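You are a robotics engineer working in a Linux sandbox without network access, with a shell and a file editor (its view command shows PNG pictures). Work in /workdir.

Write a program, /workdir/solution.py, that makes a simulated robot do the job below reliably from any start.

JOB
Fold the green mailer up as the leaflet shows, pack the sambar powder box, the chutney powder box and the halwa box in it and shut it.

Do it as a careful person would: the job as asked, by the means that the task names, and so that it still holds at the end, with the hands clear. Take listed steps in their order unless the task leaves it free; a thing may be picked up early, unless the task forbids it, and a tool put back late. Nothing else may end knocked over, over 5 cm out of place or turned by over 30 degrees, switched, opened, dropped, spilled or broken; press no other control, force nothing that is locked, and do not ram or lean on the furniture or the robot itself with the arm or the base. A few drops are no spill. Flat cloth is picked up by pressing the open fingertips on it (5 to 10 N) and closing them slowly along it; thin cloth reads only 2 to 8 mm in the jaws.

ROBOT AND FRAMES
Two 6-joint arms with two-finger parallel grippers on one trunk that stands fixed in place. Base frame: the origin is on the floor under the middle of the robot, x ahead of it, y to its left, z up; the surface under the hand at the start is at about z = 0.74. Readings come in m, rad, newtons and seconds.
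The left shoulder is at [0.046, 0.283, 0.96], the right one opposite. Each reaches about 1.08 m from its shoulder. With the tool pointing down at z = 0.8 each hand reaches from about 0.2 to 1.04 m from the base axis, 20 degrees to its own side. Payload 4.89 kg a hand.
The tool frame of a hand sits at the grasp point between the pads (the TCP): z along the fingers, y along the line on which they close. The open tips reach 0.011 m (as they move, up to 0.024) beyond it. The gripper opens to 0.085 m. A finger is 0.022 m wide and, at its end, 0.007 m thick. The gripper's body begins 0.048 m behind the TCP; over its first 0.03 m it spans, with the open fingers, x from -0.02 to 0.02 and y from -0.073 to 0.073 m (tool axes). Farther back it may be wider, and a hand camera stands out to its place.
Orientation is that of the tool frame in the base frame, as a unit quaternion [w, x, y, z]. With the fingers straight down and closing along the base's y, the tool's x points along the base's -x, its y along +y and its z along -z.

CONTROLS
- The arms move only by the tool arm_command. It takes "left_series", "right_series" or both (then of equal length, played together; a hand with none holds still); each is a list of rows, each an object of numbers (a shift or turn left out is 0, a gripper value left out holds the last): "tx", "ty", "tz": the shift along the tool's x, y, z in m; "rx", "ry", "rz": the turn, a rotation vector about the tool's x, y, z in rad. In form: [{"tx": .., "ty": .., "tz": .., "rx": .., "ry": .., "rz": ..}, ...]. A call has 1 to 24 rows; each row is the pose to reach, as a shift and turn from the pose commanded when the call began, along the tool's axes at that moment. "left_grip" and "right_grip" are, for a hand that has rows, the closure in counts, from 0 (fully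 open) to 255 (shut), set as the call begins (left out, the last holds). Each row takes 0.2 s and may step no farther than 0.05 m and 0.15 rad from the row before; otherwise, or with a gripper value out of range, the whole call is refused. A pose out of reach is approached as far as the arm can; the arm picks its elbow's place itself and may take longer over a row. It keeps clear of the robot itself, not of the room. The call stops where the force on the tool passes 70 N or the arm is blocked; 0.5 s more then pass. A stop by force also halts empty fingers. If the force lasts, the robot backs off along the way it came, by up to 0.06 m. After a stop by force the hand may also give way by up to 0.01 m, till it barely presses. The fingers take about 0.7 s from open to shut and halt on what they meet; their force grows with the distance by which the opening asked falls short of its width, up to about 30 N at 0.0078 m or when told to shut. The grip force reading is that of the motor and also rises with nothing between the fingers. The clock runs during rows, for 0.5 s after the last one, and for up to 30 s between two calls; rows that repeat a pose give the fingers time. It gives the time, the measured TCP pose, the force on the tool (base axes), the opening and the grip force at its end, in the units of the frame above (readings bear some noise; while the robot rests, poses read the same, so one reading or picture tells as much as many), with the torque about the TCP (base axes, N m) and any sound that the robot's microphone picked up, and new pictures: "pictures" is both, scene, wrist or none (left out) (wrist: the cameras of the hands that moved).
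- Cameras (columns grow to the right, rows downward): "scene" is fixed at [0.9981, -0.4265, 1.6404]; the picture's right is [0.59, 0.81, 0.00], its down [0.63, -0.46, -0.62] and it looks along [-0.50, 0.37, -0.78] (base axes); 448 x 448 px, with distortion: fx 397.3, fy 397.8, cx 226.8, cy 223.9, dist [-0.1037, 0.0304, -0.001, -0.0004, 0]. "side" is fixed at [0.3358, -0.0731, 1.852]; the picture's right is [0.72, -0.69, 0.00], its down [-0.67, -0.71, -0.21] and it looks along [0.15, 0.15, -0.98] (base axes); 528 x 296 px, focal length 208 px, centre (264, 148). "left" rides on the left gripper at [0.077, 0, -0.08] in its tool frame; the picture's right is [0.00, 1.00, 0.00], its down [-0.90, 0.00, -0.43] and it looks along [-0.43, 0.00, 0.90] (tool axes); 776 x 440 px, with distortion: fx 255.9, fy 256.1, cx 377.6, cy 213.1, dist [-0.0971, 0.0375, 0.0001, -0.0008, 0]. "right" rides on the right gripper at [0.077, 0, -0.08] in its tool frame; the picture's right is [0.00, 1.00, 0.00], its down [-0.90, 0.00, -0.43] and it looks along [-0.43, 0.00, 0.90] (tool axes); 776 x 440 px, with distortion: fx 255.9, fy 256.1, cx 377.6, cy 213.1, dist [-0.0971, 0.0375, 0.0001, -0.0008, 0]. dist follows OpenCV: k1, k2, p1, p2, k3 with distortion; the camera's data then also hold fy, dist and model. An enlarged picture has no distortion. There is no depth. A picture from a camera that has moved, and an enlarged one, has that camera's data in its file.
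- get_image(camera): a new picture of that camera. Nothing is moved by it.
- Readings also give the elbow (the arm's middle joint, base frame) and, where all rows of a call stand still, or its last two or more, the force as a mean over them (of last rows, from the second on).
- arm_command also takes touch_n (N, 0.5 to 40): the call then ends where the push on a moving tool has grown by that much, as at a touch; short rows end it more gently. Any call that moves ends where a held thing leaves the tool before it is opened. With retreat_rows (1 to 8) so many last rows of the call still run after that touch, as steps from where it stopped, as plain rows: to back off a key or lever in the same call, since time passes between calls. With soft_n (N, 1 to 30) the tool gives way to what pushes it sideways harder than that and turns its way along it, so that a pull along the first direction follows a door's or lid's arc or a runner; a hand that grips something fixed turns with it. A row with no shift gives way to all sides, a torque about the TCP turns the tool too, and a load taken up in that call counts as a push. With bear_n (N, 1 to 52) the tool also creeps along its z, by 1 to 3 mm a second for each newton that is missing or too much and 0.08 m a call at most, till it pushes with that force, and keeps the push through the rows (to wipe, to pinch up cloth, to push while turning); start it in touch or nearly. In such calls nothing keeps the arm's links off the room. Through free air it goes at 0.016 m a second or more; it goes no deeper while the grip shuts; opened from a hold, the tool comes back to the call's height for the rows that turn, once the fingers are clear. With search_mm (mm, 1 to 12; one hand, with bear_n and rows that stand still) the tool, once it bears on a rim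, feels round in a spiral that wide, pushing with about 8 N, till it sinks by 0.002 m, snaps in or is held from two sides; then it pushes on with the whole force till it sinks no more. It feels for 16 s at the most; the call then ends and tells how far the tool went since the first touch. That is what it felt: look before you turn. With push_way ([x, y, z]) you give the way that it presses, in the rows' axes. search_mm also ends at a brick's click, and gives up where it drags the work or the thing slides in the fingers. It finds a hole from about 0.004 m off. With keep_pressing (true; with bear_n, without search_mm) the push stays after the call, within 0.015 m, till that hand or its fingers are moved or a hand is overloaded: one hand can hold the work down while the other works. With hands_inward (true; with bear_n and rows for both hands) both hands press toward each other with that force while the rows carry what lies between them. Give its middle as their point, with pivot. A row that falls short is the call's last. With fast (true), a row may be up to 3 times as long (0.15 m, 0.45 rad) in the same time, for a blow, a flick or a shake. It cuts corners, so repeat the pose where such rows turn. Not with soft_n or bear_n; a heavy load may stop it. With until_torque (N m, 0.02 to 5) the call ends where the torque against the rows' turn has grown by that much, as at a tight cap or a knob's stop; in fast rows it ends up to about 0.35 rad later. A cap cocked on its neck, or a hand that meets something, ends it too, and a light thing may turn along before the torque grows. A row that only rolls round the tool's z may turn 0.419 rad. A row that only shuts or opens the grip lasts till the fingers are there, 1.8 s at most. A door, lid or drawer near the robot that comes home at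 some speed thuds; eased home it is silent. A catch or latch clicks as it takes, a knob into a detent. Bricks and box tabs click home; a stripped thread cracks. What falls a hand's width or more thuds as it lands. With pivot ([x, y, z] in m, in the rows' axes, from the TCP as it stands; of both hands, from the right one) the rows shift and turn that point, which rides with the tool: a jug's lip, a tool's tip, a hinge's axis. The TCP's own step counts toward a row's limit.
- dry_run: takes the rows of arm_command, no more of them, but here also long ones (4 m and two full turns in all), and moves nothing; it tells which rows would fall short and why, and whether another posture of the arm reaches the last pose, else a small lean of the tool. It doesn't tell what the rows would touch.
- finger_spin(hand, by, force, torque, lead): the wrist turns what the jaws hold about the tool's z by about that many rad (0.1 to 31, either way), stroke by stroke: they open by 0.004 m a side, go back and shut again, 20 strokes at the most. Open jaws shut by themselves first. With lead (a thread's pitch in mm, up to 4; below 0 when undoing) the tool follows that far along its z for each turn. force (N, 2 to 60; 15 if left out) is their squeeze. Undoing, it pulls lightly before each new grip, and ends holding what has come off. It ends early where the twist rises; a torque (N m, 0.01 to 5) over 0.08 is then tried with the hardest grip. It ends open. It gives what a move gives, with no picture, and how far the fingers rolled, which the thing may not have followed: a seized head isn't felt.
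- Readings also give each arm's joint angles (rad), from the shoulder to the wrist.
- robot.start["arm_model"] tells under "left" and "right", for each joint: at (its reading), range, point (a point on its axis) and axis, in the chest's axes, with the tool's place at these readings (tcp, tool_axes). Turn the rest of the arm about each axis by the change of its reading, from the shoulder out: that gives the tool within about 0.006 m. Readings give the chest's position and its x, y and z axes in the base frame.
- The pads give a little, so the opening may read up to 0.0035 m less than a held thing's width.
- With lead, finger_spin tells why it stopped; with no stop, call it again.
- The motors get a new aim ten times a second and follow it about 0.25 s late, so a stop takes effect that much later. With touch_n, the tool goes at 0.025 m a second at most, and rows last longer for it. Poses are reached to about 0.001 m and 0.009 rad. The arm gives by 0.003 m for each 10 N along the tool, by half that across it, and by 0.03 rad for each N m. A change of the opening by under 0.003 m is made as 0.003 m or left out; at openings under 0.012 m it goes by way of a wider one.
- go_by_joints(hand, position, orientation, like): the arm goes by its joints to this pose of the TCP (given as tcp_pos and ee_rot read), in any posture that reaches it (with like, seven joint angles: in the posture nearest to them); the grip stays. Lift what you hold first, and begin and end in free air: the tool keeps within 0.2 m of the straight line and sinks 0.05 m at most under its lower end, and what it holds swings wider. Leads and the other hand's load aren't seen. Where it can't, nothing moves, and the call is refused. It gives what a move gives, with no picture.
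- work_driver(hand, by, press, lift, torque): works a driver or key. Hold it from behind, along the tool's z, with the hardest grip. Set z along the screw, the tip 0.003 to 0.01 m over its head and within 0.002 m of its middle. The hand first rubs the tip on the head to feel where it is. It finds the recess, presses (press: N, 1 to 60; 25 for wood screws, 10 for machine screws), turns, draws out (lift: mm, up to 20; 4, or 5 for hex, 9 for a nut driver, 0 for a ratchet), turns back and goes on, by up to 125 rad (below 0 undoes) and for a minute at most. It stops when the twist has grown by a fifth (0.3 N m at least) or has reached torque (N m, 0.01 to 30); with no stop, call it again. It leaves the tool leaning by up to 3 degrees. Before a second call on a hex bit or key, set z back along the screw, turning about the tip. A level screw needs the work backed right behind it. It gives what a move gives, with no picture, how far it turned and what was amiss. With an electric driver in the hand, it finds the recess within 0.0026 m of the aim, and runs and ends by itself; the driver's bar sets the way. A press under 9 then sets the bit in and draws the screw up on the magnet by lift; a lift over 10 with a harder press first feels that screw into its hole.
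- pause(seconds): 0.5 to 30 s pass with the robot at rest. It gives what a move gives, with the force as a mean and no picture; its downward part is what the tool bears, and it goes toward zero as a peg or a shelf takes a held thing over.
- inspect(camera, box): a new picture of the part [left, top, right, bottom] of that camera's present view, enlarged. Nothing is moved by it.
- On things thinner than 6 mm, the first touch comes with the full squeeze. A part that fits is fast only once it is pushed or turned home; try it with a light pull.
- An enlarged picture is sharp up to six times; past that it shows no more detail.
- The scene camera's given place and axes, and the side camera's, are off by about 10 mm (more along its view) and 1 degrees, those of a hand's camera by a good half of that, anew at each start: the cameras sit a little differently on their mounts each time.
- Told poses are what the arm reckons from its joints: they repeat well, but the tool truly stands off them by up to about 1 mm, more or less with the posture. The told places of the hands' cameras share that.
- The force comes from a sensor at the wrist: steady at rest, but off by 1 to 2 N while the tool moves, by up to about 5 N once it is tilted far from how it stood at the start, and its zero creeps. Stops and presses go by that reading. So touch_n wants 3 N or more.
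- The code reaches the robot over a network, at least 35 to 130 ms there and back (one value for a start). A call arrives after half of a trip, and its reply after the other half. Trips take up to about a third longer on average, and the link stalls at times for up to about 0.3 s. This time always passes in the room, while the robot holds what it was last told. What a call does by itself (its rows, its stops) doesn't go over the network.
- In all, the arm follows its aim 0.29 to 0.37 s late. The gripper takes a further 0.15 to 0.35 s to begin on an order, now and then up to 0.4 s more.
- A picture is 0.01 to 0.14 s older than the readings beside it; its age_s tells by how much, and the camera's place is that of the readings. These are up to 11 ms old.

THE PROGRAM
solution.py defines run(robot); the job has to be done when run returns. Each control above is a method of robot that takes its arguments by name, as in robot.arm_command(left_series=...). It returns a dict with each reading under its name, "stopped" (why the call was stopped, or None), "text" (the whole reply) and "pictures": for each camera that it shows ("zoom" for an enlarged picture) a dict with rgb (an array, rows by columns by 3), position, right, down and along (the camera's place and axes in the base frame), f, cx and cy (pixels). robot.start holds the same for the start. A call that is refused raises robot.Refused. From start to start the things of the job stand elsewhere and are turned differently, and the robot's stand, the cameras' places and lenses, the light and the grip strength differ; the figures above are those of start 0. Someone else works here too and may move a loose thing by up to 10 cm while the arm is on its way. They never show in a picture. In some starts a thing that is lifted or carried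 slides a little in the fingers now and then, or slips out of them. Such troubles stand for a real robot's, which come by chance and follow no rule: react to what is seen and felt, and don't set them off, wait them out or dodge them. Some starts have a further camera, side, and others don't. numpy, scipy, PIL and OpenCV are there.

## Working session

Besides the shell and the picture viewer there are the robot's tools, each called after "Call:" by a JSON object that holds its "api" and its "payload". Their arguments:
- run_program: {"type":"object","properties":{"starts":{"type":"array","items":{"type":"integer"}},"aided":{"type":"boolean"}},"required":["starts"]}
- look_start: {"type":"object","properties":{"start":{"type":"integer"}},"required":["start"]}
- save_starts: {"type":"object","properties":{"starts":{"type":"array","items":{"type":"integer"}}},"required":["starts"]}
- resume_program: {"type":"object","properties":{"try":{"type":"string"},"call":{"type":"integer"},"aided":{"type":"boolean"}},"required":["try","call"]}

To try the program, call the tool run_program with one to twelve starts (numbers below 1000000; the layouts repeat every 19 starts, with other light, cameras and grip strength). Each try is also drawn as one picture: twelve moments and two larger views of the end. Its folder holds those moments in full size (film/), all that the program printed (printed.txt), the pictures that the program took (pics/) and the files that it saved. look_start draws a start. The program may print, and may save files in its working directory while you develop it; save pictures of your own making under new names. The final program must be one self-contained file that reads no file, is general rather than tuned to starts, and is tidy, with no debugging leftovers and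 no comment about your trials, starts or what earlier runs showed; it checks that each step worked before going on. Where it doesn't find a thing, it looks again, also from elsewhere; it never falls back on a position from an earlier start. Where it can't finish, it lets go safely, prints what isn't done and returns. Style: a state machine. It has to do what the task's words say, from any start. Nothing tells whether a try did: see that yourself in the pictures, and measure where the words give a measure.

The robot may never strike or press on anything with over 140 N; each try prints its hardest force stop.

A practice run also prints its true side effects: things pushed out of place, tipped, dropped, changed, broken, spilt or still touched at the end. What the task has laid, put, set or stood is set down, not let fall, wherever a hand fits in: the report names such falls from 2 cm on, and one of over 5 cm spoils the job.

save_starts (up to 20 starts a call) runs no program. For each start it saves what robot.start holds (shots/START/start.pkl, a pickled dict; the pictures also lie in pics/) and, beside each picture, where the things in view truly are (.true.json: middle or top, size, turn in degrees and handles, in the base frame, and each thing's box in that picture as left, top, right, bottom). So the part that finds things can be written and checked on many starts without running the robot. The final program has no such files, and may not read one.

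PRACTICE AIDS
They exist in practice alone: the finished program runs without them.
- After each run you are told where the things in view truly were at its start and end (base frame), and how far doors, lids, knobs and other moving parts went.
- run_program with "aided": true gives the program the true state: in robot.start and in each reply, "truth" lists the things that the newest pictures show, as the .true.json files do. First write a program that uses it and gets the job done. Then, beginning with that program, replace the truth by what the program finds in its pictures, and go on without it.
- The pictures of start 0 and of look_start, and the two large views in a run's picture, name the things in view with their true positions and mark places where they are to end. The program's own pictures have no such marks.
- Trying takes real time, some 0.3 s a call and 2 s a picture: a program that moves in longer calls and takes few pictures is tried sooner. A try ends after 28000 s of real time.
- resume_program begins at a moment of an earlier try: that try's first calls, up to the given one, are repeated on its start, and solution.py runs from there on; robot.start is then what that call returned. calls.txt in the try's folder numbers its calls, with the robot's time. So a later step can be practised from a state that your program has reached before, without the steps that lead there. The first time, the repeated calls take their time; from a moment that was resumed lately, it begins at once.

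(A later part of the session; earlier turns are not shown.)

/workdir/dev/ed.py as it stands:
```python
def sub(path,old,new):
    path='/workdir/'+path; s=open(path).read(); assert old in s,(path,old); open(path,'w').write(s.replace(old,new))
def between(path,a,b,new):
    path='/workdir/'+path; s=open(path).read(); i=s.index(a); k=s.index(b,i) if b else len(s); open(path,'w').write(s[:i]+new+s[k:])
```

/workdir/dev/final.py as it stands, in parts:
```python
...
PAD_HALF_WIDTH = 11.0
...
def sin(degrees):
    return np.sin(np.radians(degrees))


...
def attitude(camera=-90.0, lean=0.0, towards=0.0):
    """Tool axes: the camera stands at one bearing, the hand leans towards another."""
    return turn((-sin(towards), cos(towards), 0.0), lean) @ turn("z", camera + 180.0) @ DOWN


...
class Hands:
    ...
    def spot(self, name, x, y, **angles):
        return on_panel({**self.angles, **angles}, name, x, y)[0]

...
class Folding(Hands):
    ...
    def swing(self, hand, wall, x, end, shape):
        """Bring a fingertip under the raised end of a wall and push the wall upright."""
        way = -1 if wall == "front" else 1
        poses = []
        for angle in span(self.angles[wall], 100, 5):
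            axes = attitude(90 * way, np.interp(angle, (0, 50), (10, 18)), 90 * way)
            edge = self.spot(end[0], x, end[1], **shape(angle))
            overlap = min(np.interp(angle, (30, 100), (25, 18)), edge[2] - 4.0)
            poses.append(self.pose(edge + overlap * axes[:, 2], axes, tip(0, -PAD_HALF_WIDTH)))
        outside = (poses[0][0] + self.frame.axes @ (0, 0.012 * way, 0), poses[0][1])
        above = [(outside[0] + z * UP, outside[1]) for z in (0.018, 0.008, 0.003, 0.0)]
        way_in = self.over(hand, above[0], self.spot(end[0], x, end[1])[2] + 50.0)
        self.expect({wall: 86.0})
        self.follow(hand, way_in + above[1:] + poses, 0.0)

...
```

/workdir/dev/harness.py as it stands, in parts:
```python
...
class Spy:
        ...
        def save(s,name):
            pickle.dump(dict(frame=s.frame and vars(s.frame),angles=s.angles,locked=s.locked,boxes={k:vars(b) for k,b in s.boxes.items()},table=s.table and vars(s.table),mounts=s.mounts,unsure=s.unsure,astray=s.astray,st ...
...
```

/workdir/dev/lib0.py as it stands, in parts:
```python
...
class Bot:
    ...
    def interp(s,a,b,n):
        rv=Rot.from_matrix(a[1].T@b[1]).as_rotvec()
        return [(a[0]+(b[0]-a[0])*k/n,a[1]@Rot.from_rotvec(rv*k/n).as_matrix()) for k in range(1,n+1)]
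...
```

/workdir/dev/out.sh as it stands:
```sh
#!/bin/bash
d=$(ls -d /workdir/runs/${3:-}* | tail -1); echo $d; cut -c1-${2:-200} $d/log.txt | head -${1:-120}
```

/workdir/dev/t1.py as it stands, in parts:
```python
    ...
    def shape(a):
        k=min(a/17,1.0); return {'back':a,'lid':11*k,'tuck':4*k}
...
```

Call:
{"api": "resume_program", "payload": {"try": "080_start405", "call": 80, "aided": true}}

```text
start 405: the program ran to its end; ended at 150 s after 4 calls; force stops 1, the hardest at 70 N; side effects: parcel is still touched; picture: runs/086_start405/film.png
truly, at the start (base frame, m): green mailer middle [0.487, 0.069, 0.741], turned -173.0 degrees; sambar powder box middle [0.415, 0.256, 0.75], turned 151.0 degrees; green mailer inside top [0.488, 0.065, 0.743], turned -173.0 degrees; chutney powder box middle [0.417, 0.399, 0.75], turned -63.0 degrees; halwa box middle [0.337, -0.437, 0.75], turned 161.0 degrees; green mailer left front ear middle [0.608, 0.174, 0.741], turned to -0.0 degrees (shut 90.0, open 0.0); green mailer front wall middle [0.477, 0.16, 0.741], turned to 0.0 degrees (shut 90.0, open 0.0); green mailer left outer wall middle [0.626, 0.085, 0.741], turned to -0.0 degrees (shut 90.0, open 0.0); green mailer left wall top middle [0.661, 0.089, 0.741], turned to 0.0 degrees (shut 90.0, open 0.0); green mailer left inner wall middle [0.695, 0.093, 0.741], turned to 0.0 degrees (shut 90.0, open 0.0); green mailer lid middle [0.508, -0.112, 0.741], turned to -0.0 degrees (shut 90.0, open 0.0); green mailer left lid wing middle [0.628, -0.1, 0.741], turned to 0.0 degrees (shut 90.0, open 0.0); green mailer back wall middle [0.498, -0.023, 0.741], turned to -0.0 degrees (shut 90.0, open 0.0); green mailer left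 back ear middle [0.629, -0.006, 0.741], turned to 0.0 degrees (shut 90.0, open 0.0); green mailer right front ear middle [0.346, 0.144, 0.741], turned to -0.0 degrees (shut 90.0, open 0.0); green mailer tuck flap middle [0.518, -0.199, 0.741], turned to -0.0 degrees (shut 90.0, open 0.0)
truly, at the end (base frame, m): green mailer middle [0.412, 0.0, 0.741], turned -91.0 degrees; sambar powder box middle [0.547, 0.405, 0.75], turned -180.0 degrees; green mailer inside top [0.416, 0.0, 0.743], turned -91.0 degrees; chutney powder box middle [0.417, 0.399, 0.75], turned -63.0 degrees; halwa box middle [0.337, -0.437, 0.75], turned 161.0 degrees; green mailer front wall middle [0.323, 0.002, 0.755], turned to 25.6 degrees (shut 90.0, open 0.0); green mailer back wall middle [0.504, -0.001, 0.742], turned to 0.0 degrees (shut 90.0, open 0.0); green mailer left front ear middle [0.327, 0.134, 0.755], turned to 0.1 degrees (shut 90.0, open 0.0); green mailer right outer wall middle [0.409, -0.14, 0.742], turned to 0.1 degrees (shut 90.0, open 0.0); green mailer right back ear middle [0.5, -0.133, 0.742], turned to 0.1 degrees (shut 90.0, open 0.0); green mailer right front ear middle [0.322, -0.13, 0.755], turned to 0.0 degrees (shut 90.0, open 0.0); green mailer right wall top middle [0.409, -0.175, 0.742], turned to -0.1 degrees (shut 90.0, open 0.0); green mailer left outer wall middle [0.415, 0.14, 0.742], turned to 0.1 degrees (shut 90.0, open 0.0); green mailer lid middle [0.594, -0.003, 0.742], turned to -0.0 degrees (shut 90.0, open 0.0); green mailer left back ear middle [0.505, 0.131, 0.742], turned to 0.1 degrees (shut 90.0, open 0.0); green mailer right inner wall middle [0.408, -0.209, 0.742], turned to 0.1 degrees (shut 90.0, open 0.0)
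truly, parts that move: green mailer left front ear turns from 90 (shut) to 0 (open) degrees: -0 at the start, -0.1 to 0.1 on the way, 0.1 at the end; green mailer front wall turns from 90 (shut) to 0 (open) degrees: 0 at the start, 0 to 58.5 on the way, 25.6 at the end; green mailer left outer wall turns from 90 (shut) to 0 (open) degrees: -0 at the start, -0 to 0.1 on the way, 0.1 at the end; green mailer left wall top turns from 90 (shut) to 0 (open) degrees: 0 at the start, -0.2 to 0 on the way, -0.1 at the end; green mailer left inner wall turns from 90 (shut) to 0 (open) degrees: 0 at the start, 0 to 0.3 on the way, 0.1 at the end; green mailer lid turns from 90 (shut) to 0 (open) degrees: -0 at the start, -0 to -0 on the way, -0 at the end; green mailer left lid wing turns from 90 (shut) to 0 (open) degrees: 0 at the start, 0 to 0 on the way, 0 at the end; green mailer back wall turns from 90 (shut) to 0 (open) degrees: -0 at the start, -0 to -0 on the way, 0 at the end
```

```bash
cd /workdir && cp dev/cand_080.py solution.py; bash dev/out.sh 40 300 | grep -v "joint\|elbow\|chest"; d=$(ls -d runs/* | tail -1); python - <<EOF
from PIL import Image
import glob
f=sorted(glob.glob('$d/pics/*.png'))[-3:]
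g=sorted(x for x in glob.glob('runs/080_start405/pics/*.png') if x.split('/')[-1]<f[0].split('/')[-1])[-1]; print(f,g)
a=[Image.open(n).convert('RGB') for n in f+[g]]
W=Image.new('RGB',(776,880)); W.paste(a[3],(0,0)); W.paste(a[2],(0,440)); W.save('/tmp/v.png')
EOF
```

```text
/workdir/runs/086_start405
time: 148.6
left_tcp_pos: [0.2739, 0.0274, 0.7659]
left_ee_rot: [0.124, 0.001, 0.992, 0.0]
left_contact_force: [-0.7, -0.6, 0.2]
left_ft_torque: [0.1, -0.09, 0.01]
left_finger_gap: 0.0
left_grip_force: 27.1
right_tcp_pos: [0.4297, -0.02, 0.7565]
right_ee_rot: [0.0, 0.983, -0.006, -0.183]
right_contact_force: [-0.2, 0.2, 4.3]
right_ft_torque: [0.03, -0.08, -0.04]
right_finger_gap: 0.0853
right_grip_force: 0.7
stops so far: 1, the hardest at 70 N
stopped in row 14 (left hand): the force on the tool passed its limit at 70 N (the readings are from after the stop); the commanded pose is now the measured one
stopped in row 14 (left hand): the force on the tool passed its limit at 70 N (the readings are from after the stop); the commanded pose is now the measured one
[2] peek | L[ 0.7 -0.9  0.1] R[ 0.4 -0.7  4.9] | d[0. 0.] 0.0 t0 | front=26
[3] peek | L[ 0.7 -0.9  0.1] R[ 0.4 -0.7  4.9] | d[0. 0.] 0.0 t0 | front=26
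[4] peek | L[ 0.7 -0.9  0.1] R[ 0.4 -0.7  4.9] | d[0. 0.] 0.0 t0 | front=26
{'x': 0.41198319627312596, 'y': 0.00029911025251917744, 'yaw': -91.06466108031917, 'origin': array([0.4, 0. , 0.7]), 'axes': array([[-0.,  1.,  0.],
       [-1., -0.,  0.],
       [ 0.,  0.,  1.]])}
left [ -24.4 -138.8   25.9] [ -24.5 -132.8    2.6] [-0.9, -0.7, 0.1] 0.0 26.4
right [20.  18.1 16.5] [20.  14.2  6.4] [-0.7, -0.4, 4.9] 0.0853 0.8
['runs/086_start405/pics/104_scene.png', 'runs/086_start405/pics/105_right.png', 'runs/086_start405/pics/106_left.png'] runs/080_start405/pics/100_left.png
```

View /tmp/v.png

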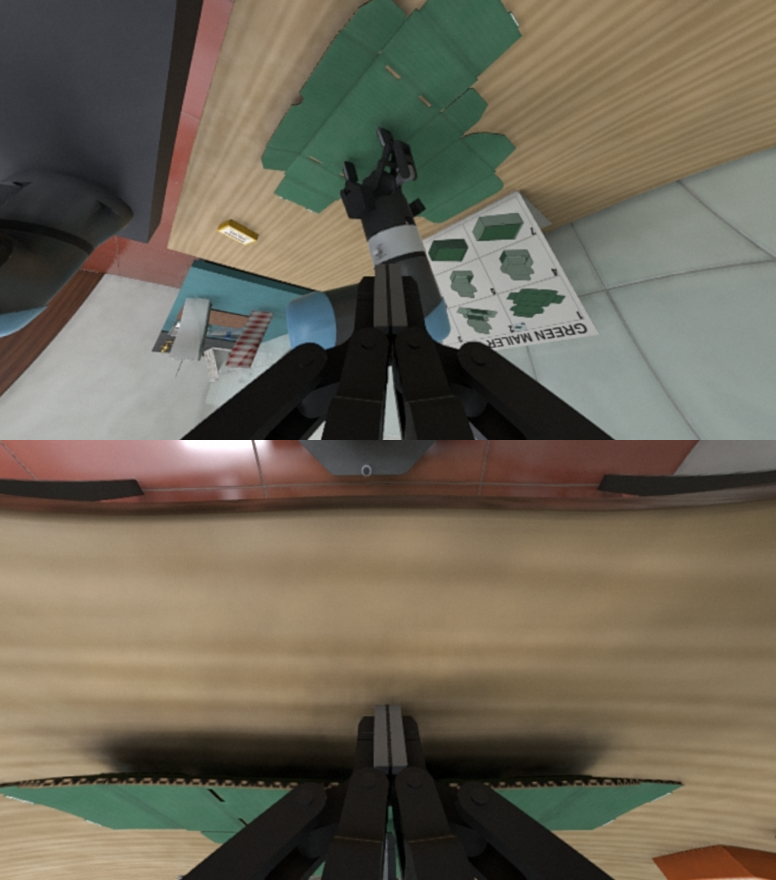

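```bash
cd /workdir && python - <<'EOF'
import sys; sys.path.insert(0,'dev')
from ed import *
sub('src/50_folding.py','''            axes = attitude(90 * way, np.interp(angle, (0, 50), (10, 18)), 90 * way)
            edge = self.spot(end[0], x, end[1], **shape(angle))
            overlap = min(np.interp(angle, (30, 100), (25, 18)), edge[2] - 4.0)
''','''            lean = np.interp(angle, (0, 50), (10, 18))
            axes = attitude(90 * way, lean, 90 * way)
            edge = self.spot(end[0], x, end[1], **shape(angle))
            overlap = min(np.interp(angle, (30, 100), (25, 18)), edge[2] - 2 * PAD_HALF_WIDTH * sin(lean) - 2.0)
''')
EOF
python dev/smoke.py && cp dev/final.py solution.py && cp dev/final.py dev/cand_087.py && diff dev/cand_080.py solution.py | grep -c '^[<>]'
```

```text
1675 lines; longest 132
The mailer is folded, packed and shut.
427 calls 623 s
The mailer is folded, packed and shut. | The mailer is folded, packed and shut. | The mailer is folded, packed and shut. | The mailer is folded, packed and shut. | The mailer is folded, packed and shut. | The mailer is folded, packed and shut. | 27
```

Call:
{"api": "run_program", "payload": {"starts": [410,1044,1005,1004,1092,1082,1016,1052,1018,1030,1067,1089], "aided": false}}

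```text
start 410: the program ran to its end; ended at 752 s after 402 calls; force stops 0; side effects: none; picture: runs/087_start410/film.png
truly, at the start (base frame, m): green mailer middle [0.469, -0.035, 0.741], turned -119.0 degrees; sambar powder box middle [0.523, 0.263, 0.75], turned -150.0 degrees; green mailer inside top [0.473, -0.037, 0.743], turned -119.0 degrees; chutney powder box middle [0.542, 0.384, 0.75], turned -135.0 degrees; halwa box middle [0.469, -0.32, 0.75], turned 118.0 degrees; green mailer left inner wall middle [0.571, 0.147, 0.741], turned to 0.0 degrees (shut 90.0, open 0.0); green mailer right lid wing middle [0.57, -0.23, 0.741], turned to 0.0 degrees (shut 90.0, open 0.0); green mailer left wall top middle [0.555, 0.117, 0.741], turned to 0.0 degrees (shut 90.0, open 0.0); green mailer lid middle [0.628, -0.125, 0.741], turned to -0.0 degrees (shut 90.0, open 0.0); green mailer right back ear middle [0.484, -0.195, 0.741], turned to 0.0 degrees (shut 90.0, open 0.0); green mailer tuck flap middle [0.704, -0.167, 0.741], turned to -0.0 degrees (shut 90.0, open 0.0); green mailer left outer wall middle [0.538, 0.087, 0.741], turned to -0.0 degrees (shut 90.0, open 0.0); green mailer back wall middle [0.549, -0.08, 0.741], turned to -0.0 degrees (shut 90.0, open 0.0); green mailer left back ear middle [0.613, 0.035, 0.741], turned to 0.0 degrees (shut 90.0, open 0.0); leaflet middle [0.978, 0.132, 0.873], turned -84.0 degrees; green mailer right outer wall middle [0.401, -0.157, 0.741], turned to -0.0 degrees (shut 90.0, open 0.0)
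truly, at the end (base frame, m): green mailer middle [0.467, 0.002, 0.741], turned -90.0 degrees; sambar powder box middle [0.472, 0.059, 0.753], turned 175.0 degrees; green mailer inside top [0.471, 0.002, 0.743], turned -90.0 degrees; chutney powder box middle [0.475, -0.054, 0.753], turned -174.0 degrees; halwa box middle [0.471, 0.003, 0.753], turned 0.0 degrees; green mailer right wall top middle [0.466, -0.103, 0.804], turned to 93.0 degrees (shut 90.0, open 0.0); green mailer left wall top middle [0.467, 0.107, 0.804], turned to 93.3 degrees (shut 90.0, open 0.0); green mailer right front ear middle [0.433, -0.103, 0.772], turned to 89.5 degrees (shut 90.0, open 0.0); green mailer left front ear middle [0.433, 0.107, 0.772], turned to 89.5 degrees (shut 90.0, open 0.0); green mailer right lid wing middle [0.467, -0.094, 0.779], turned to 93.8 degrees (shut 90.0, open 0.0); green mailer left lid wing middle [0.468, 0.096, 0.779], turned to 95.9 degrees (shut 90.0, open 0.0); green mailer right outer wall middle [0.466, -0.107, 0.773], turned to 89.6 degrees (shut 90.0, open 0.0); green mailer left outer wall middle [0.467, 0.11, 0.773], turned to 89.6 degrees (shut 90.0, open 0.0); green mailer right inner wall middle [0.466, -0.1, 0.773], turned to 86.4 degrees (shut 90.0, open 0.0); green mailer lid middle [0.467, 0.002, 0.802], turned to 91.1 degrees (shut 90.0, open 0.0); green mailer left inner wall middle [0.467, 0.103, 0.773], turned to 86.1 degrees (shut 90.0, open 0.0)
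truly, parts that move: green mailer left inner wall turns from 90 (shut) to 0 (open) degrees: 0 at the start, 0 to 110.5 on the way, 86.1 at the end; green mailer right lid wing turns from 90 (shut) to 0 (open) degrees: 0 at the start, 0 to 159.6 on the way, 93.8 at the end; green mailer left wall top turns from 90 (shut) to 0 (open) degrees: 0 at the start, -0.1 to 99.4 on the way, 93.3 at the end; green mailer lid turns from 90 (shut) to 0 (open) degrees: -0 at the start, -0 to 91.1 on the way, 91.1 at the end; green mailer right back ear turns from 90 (shut) to 0 (open) degrees: 0 at the start, -12.4 to 146.4 on the way, 89.5 at the end; green mailer tuck flap turns from 90 (shut) to 0 (open) degrees: -0 at the start, -0 to 110.5 on the way, 88.5 at the end; green mailer left outer wall turns from 90 (shut) to 0 (open) degrees: -0 at the start, -0.1 to 90.4 on the way, 89.6 at the end; green mailer back wall turns from 90 (shut) to 0 (open) degrees: -0 at the start, -0.1 to 148.5 on the way, 91.2 at the end
The mailer is folded, packed and shut.

start 1044: the program ran to its end; ended at 849 s after 449 calls; force stops 0; side effects: none; picture: runs/087_start1044/film.png
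truly, at the start (base frame, m): green mailer middle [0.619, -0.131, 0.741], turned 87.0 degrees; sambar powder box middle [0.484, 0.258, 0.75], turned -33.0 degrees; green mailer inside top [0.615, -0.131, 0.743], turned 87.0 degrees; chutney powder box middle [0.692, 0.187, 0.75], turned -113.0 degrees; halwa box middle [0.441, -0.497, 0.75], turned 172.0 degrees; green mailer right inner wall middle [0.631, 0.078, 0.741], turned to 0.0 degrees (shut 90.0, open 0.0); green mailer left back ear middle [0.521, -0.257, 0.741], turned to 0.0 degrees (shut 90.0, open 0.0); green mailer right wall top middle [0.629, 0.044, 0.741], turned to 0.0 degrees (shut 90.0, open 0.0); green mailer left outer wall middle [0.611, -0.271, 0.741], turned to -0.0 degrees (shut 90.0, open 0.0); green mailer left wall top middle [0.609, -0.305, 0.741], turned to 0.0 degrees (shut 90.0, open 0.0); green mailer left inner wall middle [0.607, -0.34, 0.741], turned to 0.0 degrees (shut 90.0, open 0.0); green mailer right outer wall middle [0.627, 0.009, 0.741], turned to -0.0 degrees (shut 90.0, open 0.0); green mailer left lid wing middle [0.43, -0.24, 0.741], turned to 0.0 degrees (shut 90.0, open 0.0); green mailer back wall middle [0.527, -0.125, 0.741], turned to -0.0 degrees (shut 90.0, open 0.0); green mailer right back ear middle [0.536, 0.006, 0.741], turned to 0.0 degrees (shut 90.0, open 0.0); green mailer left front ear middle [0.702, -0.268, 0.741], turned to -0.0 degrees (shut 90.0, open 0.0)
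truly, at the end (base frame, m): green mailer middle [0.47, 0.0, 0.741], turned -92.0 degrees; sambar powder box middle [0.479, 0.058, 0.753], turned -6.0 degrees; green mailer inside top [0.474, -0.001, 0.743], turned -92.0 degrees; halwa box middle [0.475, -0.002, 0.753], turned 179.0 degrees; green mailer right wall top middle [0.467, -0.106, 0.804], turned to 92.9 degrees (shut 90.0, open 0.0); green mailer left wall top middle [0.473, 0.105, 0.804], turned to 93.6 degrees (shut 90.0, open 0.0); green mailer left front ear middle [0.439, 0.106, 0.772], turned to 89.5 degrees (shut 90.0, open 0.0); green mailer right front ear middle [0.433, -0.105, 0.772], turned to 89.5 degrees (shut 90.0, open 0.0); green mailer right lid wing middle [0.468, -0.097, 0.779], turned to 92.1 degrees (shut 90.0, open 0.0); green mailer left lid wing middle [0.473, 0.095, 0.779], turned to 94.8 degrees (shut 90.0, open 0.0); green mailer right outer wall middle [0.467, -0.109, 0.773], turned to 89.6 degrees (shut 90.0, open 0.0); green mailer lid middle [0.471, 0.0, 0.802], turned to 91.2 degrees (shut 90.0, open 0.0); green mailer left outer wall middle [0.473, 0.108, 0.773], turned to 89.6 degrees (shut 90.0, open 0.0); green mailer right inner wall middle [0.467, -0.102, 0.773], turned to 86.5 degrees (shut 90.0, open 0.0); green mailer left inner wall middle [0.473, 0.101, 0.773], turned to 85.8 degrees (shut 90.0, open 0.0); green mailer right back ear middle [0.5, -0.106, 0.771], turned to 89.5 degrees (shut 90.0, open 0.0)
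truly, parts that move: green mailer right inner wall turns from 90 (shut) to 0 (open) degrees: 0 at the start, 0 to 111.5 on the way, 86.5 at the end; green mailer left back ear turns from 90 (shut) to 0 (open) degrees: 0 at the start, -27.9 to 150.2 on the way, 89.5 at the end; green mailer right wall top turns from 90 (shut) to 0 (open) degrees: 0 at the start, -0.2 to 94.8 on the way, 92.9 at the end; green mailer left outer wall turns from 90 (shut) to 0 (open) degrees: -0 at the start, -0.1 to 90.3 on the way, 89.6 at the end; green mailer left wall top turns from 90 (shut) to 0 (open) degrees: 0 at the start, -0.2 to 99.5 on the way, 93.6 at the end; green mailer left inner wall turns from 90 (shut) to 0 (open) degrees: 0 at the start, 0 to 109.9 on the way, 85.8 at the end; green mailer right outer wall turns from 90 (shut) to 0 (open) degrees: -0 at the start, -0 to 90.3 on the way, 89.6 at the end; green mailer left lid wing turns from 90 (shut) to 0 (open) degrees: 0 at the start, 0 to 161.2 on the way, 94.8 at the end
The mailer is folded, packed and shut.

start 1005: the program ran to its end; ended at 898 s after 462 calls; force stops 0; side effects: none; picture: runs/087_start1005/film.png
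truly, at the start (base frame, m): green mailer middle [0.593, -0.047, 0.741], turned 124.0 degrees; sambar powder box middle [0.659, 0.189, 0.75], turned -135.0 degrees; green mailer inside top [0.59, -0.049, 0.743], turned 124.0 degrees; chutney powder box middle [0.606, 0.363, 0.75], turned -152.0 degrees; halwa box middle [0.372, -0.308, 0.75], turned 4.0 degrees; green mailer left inner wall middle [0.709, -0.221, 0.741], turned to 0.0 degrees (shut 90.0, open 0.0); green mailer left wall top middle [0.69, -0.193, 0.741], turned to 0.0 degrees (shut 90.0, open 0.0); green mailer left back ear middle [0.591, -0.207, 0.741], turned to 0.0 degrees (shut 90.0, open 0.0); green mailer left outer wall middle [0.671, -0.164, 0.741], turned to -0.0 degrees (shut 90.0, open 0.0); green mailer left lid wing middle [0.507, -0.248, 0.741], turned to 0.0 degrees (shut 90.0, open 0.0); green mailer left front ear middle [0.742, -0.107, 0.741], turned to -0.0 degrees (shut 90.0, open 0.0); leaflet middle [0.889, -0.051, 0.873], turned -78.0 degrees; green mailer back wall middle [0.517, -0.098, 0.741], turned to -0.0 degrees (shut 90.0, open 0.0); green mailer right front ear middle [0.596, 0.113, 0.741], turned to -0.0 degrees (shut 90.0, open 0.0); green mailer lid middle [0.441, -0.148, 0.741], turned to -0.0 degrees (shut 90.0, open 0.0); green mailer right inner wall middle [0.478, 0.128, 0.741], turned to 0.0 degrees (shut 90.0, open 0.0)
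truly, at the end (base frame, m): green mailer middle [0.466, -0.001, 0.741], turned -91.0 degrees; sambar powder box middle [0.467, 0.06, 0.753], turned 179.0 degrees; green mailer inside top [0.47, -0.001, 0.743], turned -91.0 degrees; chutney powder box middle [0.466, -0.057, 0.753], turned 180.0 degrees; halwa box middle [0.469, 0.0, 0.753], turned -1.0 degrees; green mailer right wall top middle [0.464, -0.107, 0.804], turned to 93.0 degrees (shut 90.0, open 0.0); green mailer left wall top middle [0.468, 0.104, 0.804], turned to 93.2 degrees (shut 90.0, open 0.0); green mailer right front ear middle [0.43, -0.106, 0.772], turned to 89.5 degrees (shut 90.0, open 0.0); green mailer right lid wing middle [0.465, -0.096, 0.779], turned to 96.5 degrees (shut 90.0, open 0.0); green mailer left front ear middle [0.434, 0.104, 0.772], turned to 89.5 degrees (shut 90.0, open 0.0); green mailer left lid wing middle [0.468, 0.093, 0.779], turned to 95.1 degrees (shut 90.0, open 0.0); green mailer right outer wall middle [0.464, -0.11, 0.773], turned to 89.6 degrees (shut 90.0, open 0.0); green mailer right inner wall middle [0.464, -0.103, 0.773], turned to 86.3 degrees (shut 90.0, open 0.0); green mailer left outer wall middle [0.468, 0.107, 0.773], turned to 89.6 degrees (shut 90.0, open 0.0); green mailer lid middle [0.466, -0.001, 0.802], turned to 91.1 degrees (shut 90.0, open 0.0); green mailer left inner wall middle [0.468, 0.1, 0.773], turned to 86.1 degrees (shut 90.0, open 0.0)
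truly, parts that move: green mailer left inner wall turns from 90 (shut) to 0 (open) degrees: 0 at the start, 0 to 108.7 on the way, 86.1 at the end; green mailer left wall top turns from 90 (shut) to 0 (open) degrees: 0 at the start, -0.1 to 99.5 on the way, 93.2 at the end; green mailer left back ear turns from 90 (shut) to 0 (open) degrees: 0 at the start, -27.8 to 150.4 on the way, 89.5 at the end; green mailer left outer wall turns from 90 (shut) to 0 (open) degrees: -0 at the start, -0.1 to 90.4 on the way, 89.6 at the end; green mailer left lid wing turns from 90 (shut) to 0 (open) degrees: 0 at the start, 0 to 161.7 on the way, 95.1 at the end; green mailer left front ear turns from 90 (shut) to 0 (open) degrees: -0 at the start, -25.4 to 152 on the way, 89.5 at the end; green mailer back wall turns from 90 (shut) to 0 (open) degrees: -0 at the start, -0.1 to 147.9 on the way, 91.1 at the end; green mailer right front ear turns from 90 (shut) to 0 (open) degrees: -0 at the start, -25.4 to 151.8 on the way, 89.5 at the end
The mailer is folded, packed and shut.

start 1004: the program ran to its end; ended at 848 s after 448 calls; force stops 0; side effects: none; picture: runs/087_start1004/film.png
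truly, at the start (base frame, m): green mailer middle [0.53, -0.145, 0.741], turned -121.0 degrees; sambar powder box middle [0.437, 0.364, 0.75], turned -3.0 degrees; green mailer inside top [0.533, -0.147, 0.743], turned -121.0 degrees; chutney powder box middle [0.763, 0.124, 0.75], turned -99.0 degrees; halwa box middle [0.561, -0.398, 0.75], turned 87.0 degrees; green mailer right lid wing middle [0.624, -0.343, 0.741], turned to 0.0 degrees (shut 90.0, open 0.0); green mailer tuck flap middle [0.76, -0.286, 0.741], turned to -0.0 degrees (shut 90.0, open 0.0); green mailer lid middle [0.686, -0.24, 0.741], turned to -0.0 degrees (shut 90.0, open 0.0); green mailer right back ear middle [0.539, -0.305, 0.741], turned to 0.0 degrees (shut 90.0, open 0.0); green mailer back wall middle [0.609, -0.193, 0.741], turned to -0.0 degrees (shut 90.0, open 0.0); green mailer left front ear middle [0.522, 0.015, 0.741], turned to -0.0 degrees (shut 90.0, open 0.0); green mailer left inner wall middle [0.639, 0.033, 0.741], turned to 0.0 degrees (shut 90.0, open 0.0); green mailer left lid wing middle [0.749, -0.138, 0.741], turned to 0.0 degrees (shut 90.0, open 0.0); leaflet middle [0.929, -0.166, 0.873], turned -97.0 degrees; green mailer left wall top middle [0.621, 0.004, 0.741], turned to 0.0 degrees (shut 90.0, open 0.0); green mailer left outer wall middle [0.603, -0.026, 0.741], turned to -0.0 degrees (shut 90.0, open 0.0)
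truly, at the end (base frame, m): green mailer middle [0.47, -0.002, 0.741], turned -91.0 degrees; sambar powder box middle [0.472, 0.058, 0.753], turned -3.0 degrees; green mailer inside top [0.474, -0.002, 0.743], turned -91.0 degrees; chutney powder box middle [0.471, -0.059, 0.753], turned 0.0 degrees; halwa box middle [0.472, -0.001, 0.753], turned -1.0 degrees; green mailer right wall top middle [0.468, -0.107, 0.804], turned to 92.7 degrees (shut 90.0, open 0.0); green mailer left wall top middle [0.471, 0.103, 0.804], turned to 93.2 degrees (shut 90.0, open 0.0); green mailer right front ear middle [0.434, -0.106, 0.772], turned to 89.5 degrees (shut 90.0, open 0.0); green mailer left front ear middle [0.437, 0.104, 0.772], turned to 89.5 degrees (shut 90.0, open 0.0); green mailer right lid wing middle [0.469, -0.096, 0.779], turned to 97.0 degrees (shut 90.0, open 0.0); green mailer left lid wing middle [0.471, 0.094, 0.779], turned to 94.1 degrees (shut 90.0, open 0.0); green mailer right outer wall middle [0.468, -0.11, 0.773], turned to 89.6 degrees (shut 90.0, open 0.0); green mailer right inner wall middle [0.468, -0.103, 0.773], turned to 86.7 degrees (shut 90.0, open 0.0); green mailer left outer wall middle [0.471, 0.107, 0.773], turned to 89.6 degrees (shut 90.0, open 0.0); green mailer lid middle [0.47, -0.002, 0.802], turned to 91.1 degrees (shut 90.0, open 0.0); green mailer left inner wall middle [0.471, 0.1, 0.773], turned to 86.2 degrees (shut 90.0, open 0.0)
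truly, parts that move: green mailer right lid wing turns from 90 (shut) to 0 (open) degrees: 0 at the start, 0 to 164.7 on the way, 97 at the end; green mailer tuck flap turns from 90 (shut) to 0 (open) degrees: -0 at the start, -0 to 108.8 on the way, 88.5 at the end; green mailer lid turns from 90 (shut) to 0 (open) degrees: -0 at the start, -6.6 to 91.1 on the way, 91.1 at the end; green mailer right back ear turns from 90 (shut) to 0 (open) degrees: 0 at the start, -11.6 to 149.3 on the way, 89.5 at the end; green mailer back wall turns from 90 (shut) to 0 (open) degrees: -0 at the start, -0.1 to 148 on the way, 91.2 at the end; green mailer left front ear turns from 90 (shut) to 0 (open) degrees: -0 at the start, -21.9 to 152.1 on the way, 89.5 at the end; green mailer left inner wall turns from 90 (shut) to 0 (open) degrees: 0 at the start, 0 to 109.5 on the way, 86.2 at the end; green mailer left lid wing turns from 90 (shut) to 0 (open) degrees: 0 at the start, 0 to 160.1 on the way, 94.1 at the end
The mailer is folded, packed and shut.

start 1092: the program ran to its end; ended at 757 s after 411 calls; force stops 0; side effects: none; picture: runs/087_start1092/film.png
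truly, at the start (base frame, m): green mailer middle [0.572, 0.027, 0.741], turned -99.0 degrees; sambar powder box middle [0.634, 0.425, 0.75], turned 13.0 degrees; green mailer inside top [0.576, 0.027, 0.743], turned -99.0 degrees; chutney powder box middle [0.406, 0.319, 0.75], turned -33.0 degrees; halwa box middle [0.499, -0.309, 0.75], turned -58.0 degrees; green mailer right wall top middle [0.545, -0.145, 0.741], turned to 0.0 degrees (shut 90.0, open 0.0); green mailer right outer wall middle [0.55, -0.111, 0.741], turned to -0.0 degrees (shut 90.0, open 0.0); green mailer right inner wall middle [0.539, -0.179, 0.741], turned to 0.0 degrees (shut 90.0, open 0.0); green mailer right back ear middle [0.641, -0.117, 0.741], turned to 0.0 degrees (shut 90.0, open 0.0); green mailer right front ear middle [0.462, -0.089, 0.741], turned to -0.0 degrees (shut 90.0, open 0.0); green mailer left inner wall middle [0.605, 0.234, 0.741], turned to 0.0 degrees (shut 90.0, open 0.0); green mailer right lid wing middle [0.734, -0.121, 0.741], turned to 0.0 degrees (shut 90.0, open 0.0); green mailer left wall top middle [0.6, 0.2, 0.741], turned to 0.0 degrees (shut 90.0, open 0.0); green mailer back wall middle [0.663, 0.013, 0.741], turned to -0.0 degrees (shut 90.0, open 0.0); green mailer front wall middle [0.482, 0.042, 0.741], turned to 0.0 degrees (shut 90.0, open 0.0); green mailer left outer wall middle [0.594, 0.165, 0.741], turned to -0.0 degrees (shut 90.0, open 0.0)
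truly, at the end (base frame, m): green mailer middle [0.467, 0.0, 0.741], turned -90.0 degrees; sambar powder box middle [0.47, 0.053, 0.753], turned 1.0 degrees; green mailer inside top [0.471, 0.0, 0.743], turned -90.0 degrees; chutney powder box middle [0.472, -0.056, 0.753], turned 3.0 degrees; halwa box middle [0.471, 0.0, 0.753], turned 1.0 degrees; green mailer right wall top middle [0.466, -0.105, 0.804], turned to 92.7 degrees (shut 90.0, open 0.0); green mailer left wall top middle [0.468, 0.105, 0.804], turned to 93.2 degrees (shut 90.0, open 0.0); green mailer right front ear middle [0.432, -0.105, 0.772], turned to 89.5 degrees (shut 90.0, open 0.0); green mailer left front ear middle [0.434, 0.105, 0.772], turned to 89.5 degrees (shut 90.0, open 0.0); green mailer right lid wing middle [0.467, -0.095, 0.779], turned to 94.4 degrees (shut 90.0, open 0.0); green mailer left lid wing middle [0.468, 0.095, 0.779], turned to 96.2 degrees (shut 90.0, open 0.0); green mailer right outer wall middle [0.466, -0.108, 0.773], turned to 89.6 degrees (shut 90.0, open 0.0); green mailer left outer wall middle [0.468, 0.109, 0.773], turned to 89.6 degrees (shut 90.0, open 0.0); green mailer right inner wall middle [0.466, -0.101, 0.773], turned to 86.6 degrees (shut 90.0, open 0.0); green mailer lid middle [0.467, 0.0, 0.802], turned to 91.1 degrees (shut 90.0, open 0.0); green mailer left inner wall middle [0.468, 0.101, 0.773], turned to 86.1 degrees (shut 90.0, open 0.0)
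truly, parts that move: green mailer right wall top turns from 90 (shut) to 0 (open) degrees: 0 at the start, -0.2 to 94.5 on the way, 92.7 at the end; green mailer right outer wall turns from 90 (shut) to 0 (open) degrees: -0 at the start, -0 to 90.3 on the way, 89.6 at the end; green mailer right inner wall turns from 90 (shut) to 0 (open) degrees: 0 at the start, 0 to 109.6 on the way, 86.6 at the end; green mailer right back ear turns from 90 (shut) to 0 (open) degrees: 0 at the start, -11.5 to 148.3 on the way, 89.5 at the end; green mailer right front ear turns from 90 (shut) to 0 (open) degrees: -0 at the start, -24.9 to 151 on the way, 89.5 at the end; green mailer left inner wall turns from 90 (shut) to 0 (open) degrees: 0 at the start, 0 to 109.5 on the way, 86.1 at the end; green mailer right lid wing turns from 90 (shut) to 0 (open) degrees: 0 at the start, 0 to 160.4 on the way, 94.4 at the end; green mailer left wall top turns from 90 (shut) to 0 (open) degrees: 0 at the start, -0.1 to 99.4 on the way, 93.2 at the end
The mailer is folded, packed and shut.

start 1082: the program ran to its end; ended at 825 s after 439 calls; force stops 0; side effects: none; picture: runs/087_start1082/film.png
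truly, at the start (base frame, m): green mailer middle [0.619, -0.131, 0.741], turned 87.0 degrees; sambar powder box middle [0.484, 0.258, 0.75], turned -33.0 degrees; green mailer inside top [0.615, -0.131, 0.743], turned 87.0 degrees; chutney powder box middle [0.692, 0.187, 0.75], turned -113.0 degrees; halwa box middle [0.441, -0.497, 0.75], turned 172.0 degrees; green mailer left back ear middle [0.521, -0.257, 0.741], turned to 0.0 degrees (shut 90.0, open 0.0); green mailer left lid wing middle [0.43, -0.24, 0.741], turned to 0.0 degrees (shut 90.0, open 0.0); green mailer left outer wall middle [0.611, -0.271, 0.741], turned to -0.0 degrees (shut 90.0, open 0.0); green mailer left wall top middle [0.609, -0.305, 0.741], turned to 0.0 degrees (shut 90.0, open 0.0); green mailer left inner wall middle [0.607, -0.34, 0.741], turned to 0.0 degrees (shut 90.0, open 0.0); green mailer back wall middle [0.527, -0.125, 0.741], turned to -0.0 degrees (shut 90.0, open 0.0); green mailer right inner wall middle [0.631, 0.078, 0.741], turned to 0.0 degrees (shut 90.0, open 0.0); green mailer lid middle [0.437, -0.12, 0.741], turned to -0.0 degrees (shut 90.0, open 0.0); green mailer right wall top middle [0.629, 0.044, 0.741], turned to 0.0 degrees (shut 90.0, open 0.0); green mailer right back ear middle [0.536, 0.006, 0.741], turned to 0.0 degrees (shut 90.0, open 0.0); green mailer tuck flap middle [0.351, -0.115, 0.741], turned to -0.0 degrees (shut 90.0, open 0.0)
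truly, at the end (base frame, m): green mailer middle [0.47, -0.001, 0.741], turned -91.0 degrees; sambar powder box middle [0.468, 0.06, 0.753], turned -1.0 degrees; green mailer inside top [0.474, -0.001, 0.743], turned -91.0 degrees; chutney powder box middle [0.466, -0.06, 0.753], turned -2.0 degrees; halwa box middle [0.479, -0.001, 0.753], turned 179.0 degrees; green mailer right wall top middle [0.468, -0.106, 0.804], turned to 92.6 degrees (shut 90.0, open 0.0); green mailer left wall top middle [0.471, 0.104, 0.804], turned to 94.0 degrees (shut 90.0, open 0.0); green mailer right front ear middle [0.434, -0.106, 0.772], turned to 89.5 degrees (shut 90.0, open 0.0); green mailer right lid wing middle [0.468, -0.096, 0.779], turned to 95.0 degrees (shut 90.0, open 0.0); green mailer left front ear middle [0.438, 0.104, 0.772], turned to 89.5 degrees (shut 90.0, open 0.0); green mailer left lid wing middle [0.472, 0.094, 0.779], turned to 95.0 degrees (shut 90.0, open 0.0); green mailer right outer wall middle [0.468, -0.11, 0.773], turned to 89.6 degrees (shut 90.0, open 0.0); green mailer right inner wall middle [0.468, -0.103, 0.773], turned to 86.8 degrees (shut 90.0, open 0.0); green mailer lid middle [0.47, -0.001, 0.802], turned to 91.1 degrees (shut 90.0, open 0.0); green mailer left outer wall middle [0.471, 0.107, 0.773], turned to 89.6 degrees (shut 90.0, open 0.0); green mailer left inner wall middle [0.471, 0.1, 0.773], turned to 85.3 degrees (shut 90.0, open 0.0)
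truly, parts that move: green mailer left back ear turns from 90 (shut) to 0 (open) degrees: 0 at the start, -28 to 149.2 on the way, 89.5 at the end; green mailer left lid wing turns from 90 (shut) to 0 (open) degrees: 0 at the start, 0 to 161.4 on the way, 95 at the end; green mailer left outer wall turns from 90 (shut) to 0 (open) degrees: -0 at the start, -0.1 to 90.4 on the way, 89.6 at the end; green mailer left wall top turns from 90 (shut) to 0 (open) degrees: 0 at the start, -0.2 to 99.5 on the way, 94 at the end; green mailer left inner wall turns from 90 (shut) to 0 (open) degrees: 0 at the start, 0 to 109.6 on the way, 85.3 at the end; green mailer back wall turns from 90 (shut) to 0 (open) degrees: -0 at the start, -0.1 to 148.2 on the way, 91.2 at the end; green mailer right inner wall turns from 90 (shut) to 0 (open) degrees: 0 at the start, 0 to 111.4 on the way, 86.8 at the end; green mailer lid turns from 90 (shut) to 0 (open) degrees: -0 at the start, -0 to 91.1 on the way, 91.1 at the end
The mailer is folded, packed and shut.

start 1016: the program ran to its end; ended at 797 s after 453 calls; force stops 0; side effects: none; picture: runs/087_start1016/film.png
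truly, at the start (base frame, m): green mailer middle [0.572, 0.027, 0.741], turned -99.0 degrees; sambar powder box middle [0.634, 0.425, 0.75], turned 13.0 degrees; green mailer inside top [0.576, 0.027, 0.743], turned -99.0 degrees; chutney powder box middle [0.406, 0.32, 0.75], turned -33.0 degrees; halwa box middle [0.499, -0.308, 0.75], turned -58.0 degrees; green mailer right back ear middle [0.641, -0.117, 0.741], turned to 0.0 degrees (shut 90.0, open 0.0); green mailer right outer wall middle [0.55, -0.111, 0.741], turned to -0.0 degrees (shut 90.0, open 0.0); green mailer right wall top middle [0.545, -0.145, 0.741], turned to 0.0 degrees (shut 90.0, open 0.0); green mailer right inner wall middle [0.539, -0.179, 0.741], turned to 0.0 degrees (shut 90.0, open 0.0); green mailer right lid wing middle [0.734, -0.12, 0.741], turned to 0.0 degrees (shut 90.0, open 0.0); green mailer right front ear middle [0.462, -0.089, 0.741], turned to -0.0 degrees (shut 90.0, open 0.0); green mailer back wall middle [0.663, 0.013, 0.741], turned to -0.0 degrees (shut 90.0, open 0.0); green mailer left inner wall middle [0.605, 0.234, 0.741], turned to 0.0 degrees (shut 90.0, open 0.0); green mailer left wall top middle [0.6, 0.2, 0.741], turned to 0.0 degrees (shut 90.0, open 0.0); green mailer lid middle [0.752, -0.001, 0.741], turned to -0.0 degrees (shut 90.0, open 0.0); green mailer front wall middle [0.482, 0.042, 0.741], turned to 0.0 degrees (shut 90.0, open 0.0)
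truly, at the end (base frame, m): green mailer middle [0.47, 0.0, 0.741], turned -90.0 degrees; sambar powder box middle [0.475, 0.053, 0.753], turned 0.0 degrees; green mailer inside top [0.474, 0.0, 0.743], turned -90.0 degrees; chutney powder box middle [0.477, -0.058, 0.753], turned 5.0 degrees; halwa box middle [0.475, 0.0, 0.753], turned 0.0 degrees; green mailer right wall top middle [0.47, -0.105, 0.804], turned to 92.9 degrees (shut 90.0, open 0.0); green mailer left wall top middle [0.47, 0.105, 0.804], turned to 93.0 degrees (shut 90.0, open 0.0); green mailer left front ear middle [0.436, 0.105, 0.772], turned to 89.5 degrees (shut 90.0, open 0.0); green mailer right front ear middle [0.437, -0.105, 0.772], turned to 89.5 degrees (shut 90.0, open 0.0); green mailer right lid wing middle [0.471, -0.095, 0.779], turned to 95.9 degrees (shut 90.0, open 0.0); green mailer left lid wing middle [0.471, 0.095, 0.779], turned to 95.0 degrees (shut 90.0, open 0.0); green mailer right outer wall middle [0.47, -0.109, 0.773], turned to 89.6 degrees (shut 90.0, open 0.0); green mailer left outer wall middle [0.47, 0.108, 0.773], turned to 89.6 degrees (shut 90.0, open 0.0); green mailer right inner wall middle [0.47, -0.102, 0.773], turned to 86.5 degrees (shut 90.0, open 0.0); green mailer left inner wall middle [0.47, 0.101, 0.773], turned to 86.3 degrees (shut 90.0, open 0.0); green mailer lid middle [0.471, 0.0, 0.802], turned to 91.2 degrees (shut 90.0, open 0.0)
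truly, parts that move: green mailer right back ear turns from 90 (shut) to 0 (open) degrees: 0 at the start, -12 to 146.9 on the way, 89.5 at the end; green mailer right outer wall turns from 90 (shut) to 0 (open) degrees: -0 at the start, -0 to 90.4 on the way, 89.6 at the end; green mailer right wall top turns from 90 (shut) to 0 (open) degrees: 0 at the start, -0.1 to 94.7 on the way, 92.9 at the end; green mailer right inner wall turns from 90 (shut) to 0 (open) degrees: 0 at the start, 0 to 110.5 on the way, 86.5 at the end; green mailer right lid wing turns from 90 (shut) to 0 (open) degrees: 0 at the start, 0 to 163.2 on the way, 95.9 at the end; green mailer right front ear turns from 90 (shut) to 0 (open) degrees: -0 at the start, -23.6 to 154.1 on the way, 89.5 at the end; green mailer back wall turns from 90 (shut) to 0 (open) degrees: -0 at the start, -0.1 to 148.3 on the way, 91.1 at the end; green mailer left inner wall turns from 90 (shut) to 0 (open) degrees: 0 at the start, 0 to 109.5 on the way, 86.3 at the end
The mailer is folded, packed and shut.

start 1052: the program ran to its end; ended at 763 s after 418 calls; force stops 0; side effects: none; picture: runs/087_start1052/film.png
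truly, at the start (base frame, m): green mailer middle [0.57, 0.054, 0.741], turned -108.0 degrees; sambar powder box middle [0.447, 0.299, 0.75], turned -63.0 degrees; green mailer inside top [0.573, 0.052, 0.743], turned -108.0 degrees; chutney powder box middle [0.634, 0.394, 0.75], turned 40.0 degrees; halwa box middle [0.412, -0.334, 0.75], turned 24.0 degrees; green mailer right inner wall middle [0.504, -0.145, 0.741], turned to 0.0 degrees (shut 90.0, open 0.0); green mailer right wall top middle [0.515, -0.112, 0.741], turned to 0.0 degrees (shut 90.0, open 0.0); green mailer right outer wall middle [0.526, -0.079, 0.741], turned to 0.0 degrees (shut 90.0, open 0.0); green mailer right back ear middle [0.614, -0.1, 0.741], turned to 0.0 degrees (shut 90.0, open 0.0); green mailer right front ear middle [0.442, -0.043, 0.741], turned to -0.0 degrees (shut 90.0, open 0.0); green mailer left inner wall middle [0.635, 0.252, 0.741], turned to 0.0 degrees (shut 90.0, open 0.0); green mailer right lid wing middle [0.706, -0.118, 0.741], turned to 0.0 degrees (shut 90.0, open 0.0); green mailer left wall top middle [0.624, 0.22, 0.741], turned to 0.0 degrees (shut 90.0, open 0.0); green mailer left front ear middle [0.525, 0.207, 0.741], turned to -0.0 degrees (shut 90.0, open 0.0); green mailer left outer wall middle [0.613, 0.187, 0.741], turned to -0.0 degrees (shut 90.0, open 0.0); green mailer back wall middle [0.657, 0.025, 0.741], turned to -0.0 degrees (shut 90.0, open 0.0)
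truly, at the end (base frame, m): green mailer middle [0.469, 0.001, 0.741], turned -92.0 degrees; sambar powder box middle [0.478, 0.059, 0.753], turned -7.0 degrees; green mailer inside top [0.473, 0.001, 0.743], turned -92.0 degrees; chutney powder box middle [0.474, -0.056, 0.753], turned 4.0 degrees; halwa box middle [0.472, 0.001, 0.753], turned -2.0 degrees; green mailer right wall top middle [0.466, -0.104, 0.805], turned to 83.2 degrees (shut 90.0, open 0.0); green mailer left wall top middle [0.472, 0.106, 0.804], turned to 93.2 degrees (shut 90.0, open 0.0); green mailer left front ear middle [0.438, 0.107, 0.772], turned to 89.5 degrees (shut 90.0, open 0.0); green mailer right front ear middle [0.432, -0.103, 0.772], turned to 89.5 degrees (shut 90.0, open 0.0); green mailer right lid wing middle [0.467, -0.094, 0.779], turned to 94.8 degrees (shut 90.0, open 0.0); green mailer left lid wing middle [0.472, 0.095, 0.779], turned to 96.6 degrees (shut 90.0, open 0.0); green mailer right inner wall middle [0.466, -0.1, 0.774], turned to 96.1 degrees (shut 90.0, open 0.0); green mailer right outer wall middle [0.466, -0.107, 0.773], turned to 89.6 degrees (shut 90.0, open 0.0); green mailer left outer wall middle [0.472, 0.11, 0.773], turned to 89.6 degrees (shut 90.0, open 0.0); green mailer lid middle [0.469, 0.001, 0.802], turned to 91.3 degrees (shut 90.0, open 0.0); green mailer left inner wall middle [0.472, 0.102, 0.773], turned to 86.2 degrees (shut 90.0, open 0.0)
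truly, parts that move: green mailer right inner wall turns from 90 (shut) to 0 (open) degrees: 0 at the start, 0 to 111.1 on the way, 96.1 at the end; green mailer right wall top turns from 90 (shut) to 0 (open) degrees: 0 at the start, -0.2 to 93.1 on the way, 83.2 at the end; green mailer right outer wall turns from 90 (shut) to 0 (open) degrees: 0 at the start, 0 to 90.3 on the way, 89.6 at the end; green mailer right back ear turns from 90 (shut) to 0 (open) degrees: 0 at the start, -11.9 to 147.3 on the way, 89.5 at the end; green mailer right front ear turns from 90 (shut) to 0 (open) degrees: -0 at the start, -23.1 to 153.7 on the way, 89.5 at the end; green mailer left inner wall turns from 90 (shut) to 0 (open) degrees: 0 at the start, 0 to 108.6 on the way, 86.2 at the end; green mailer right lid wing turns from 90 (shut) to 0 (open) degrees: 0 at the start, 0 to 161.3 on the way, 94.8 at the end; green mailer left wall top turns from 90 (shut) to 0 (open) degrees: 0 at the start, -0.3 to 99.4 on the way, 93.2 at the end
The mailer is folded, packed and shut.

start 1018: the program ran to its end; ended at 770 s after 416 calls; force stops 0; side effects: none; picture: runs/087_start1018/film.png
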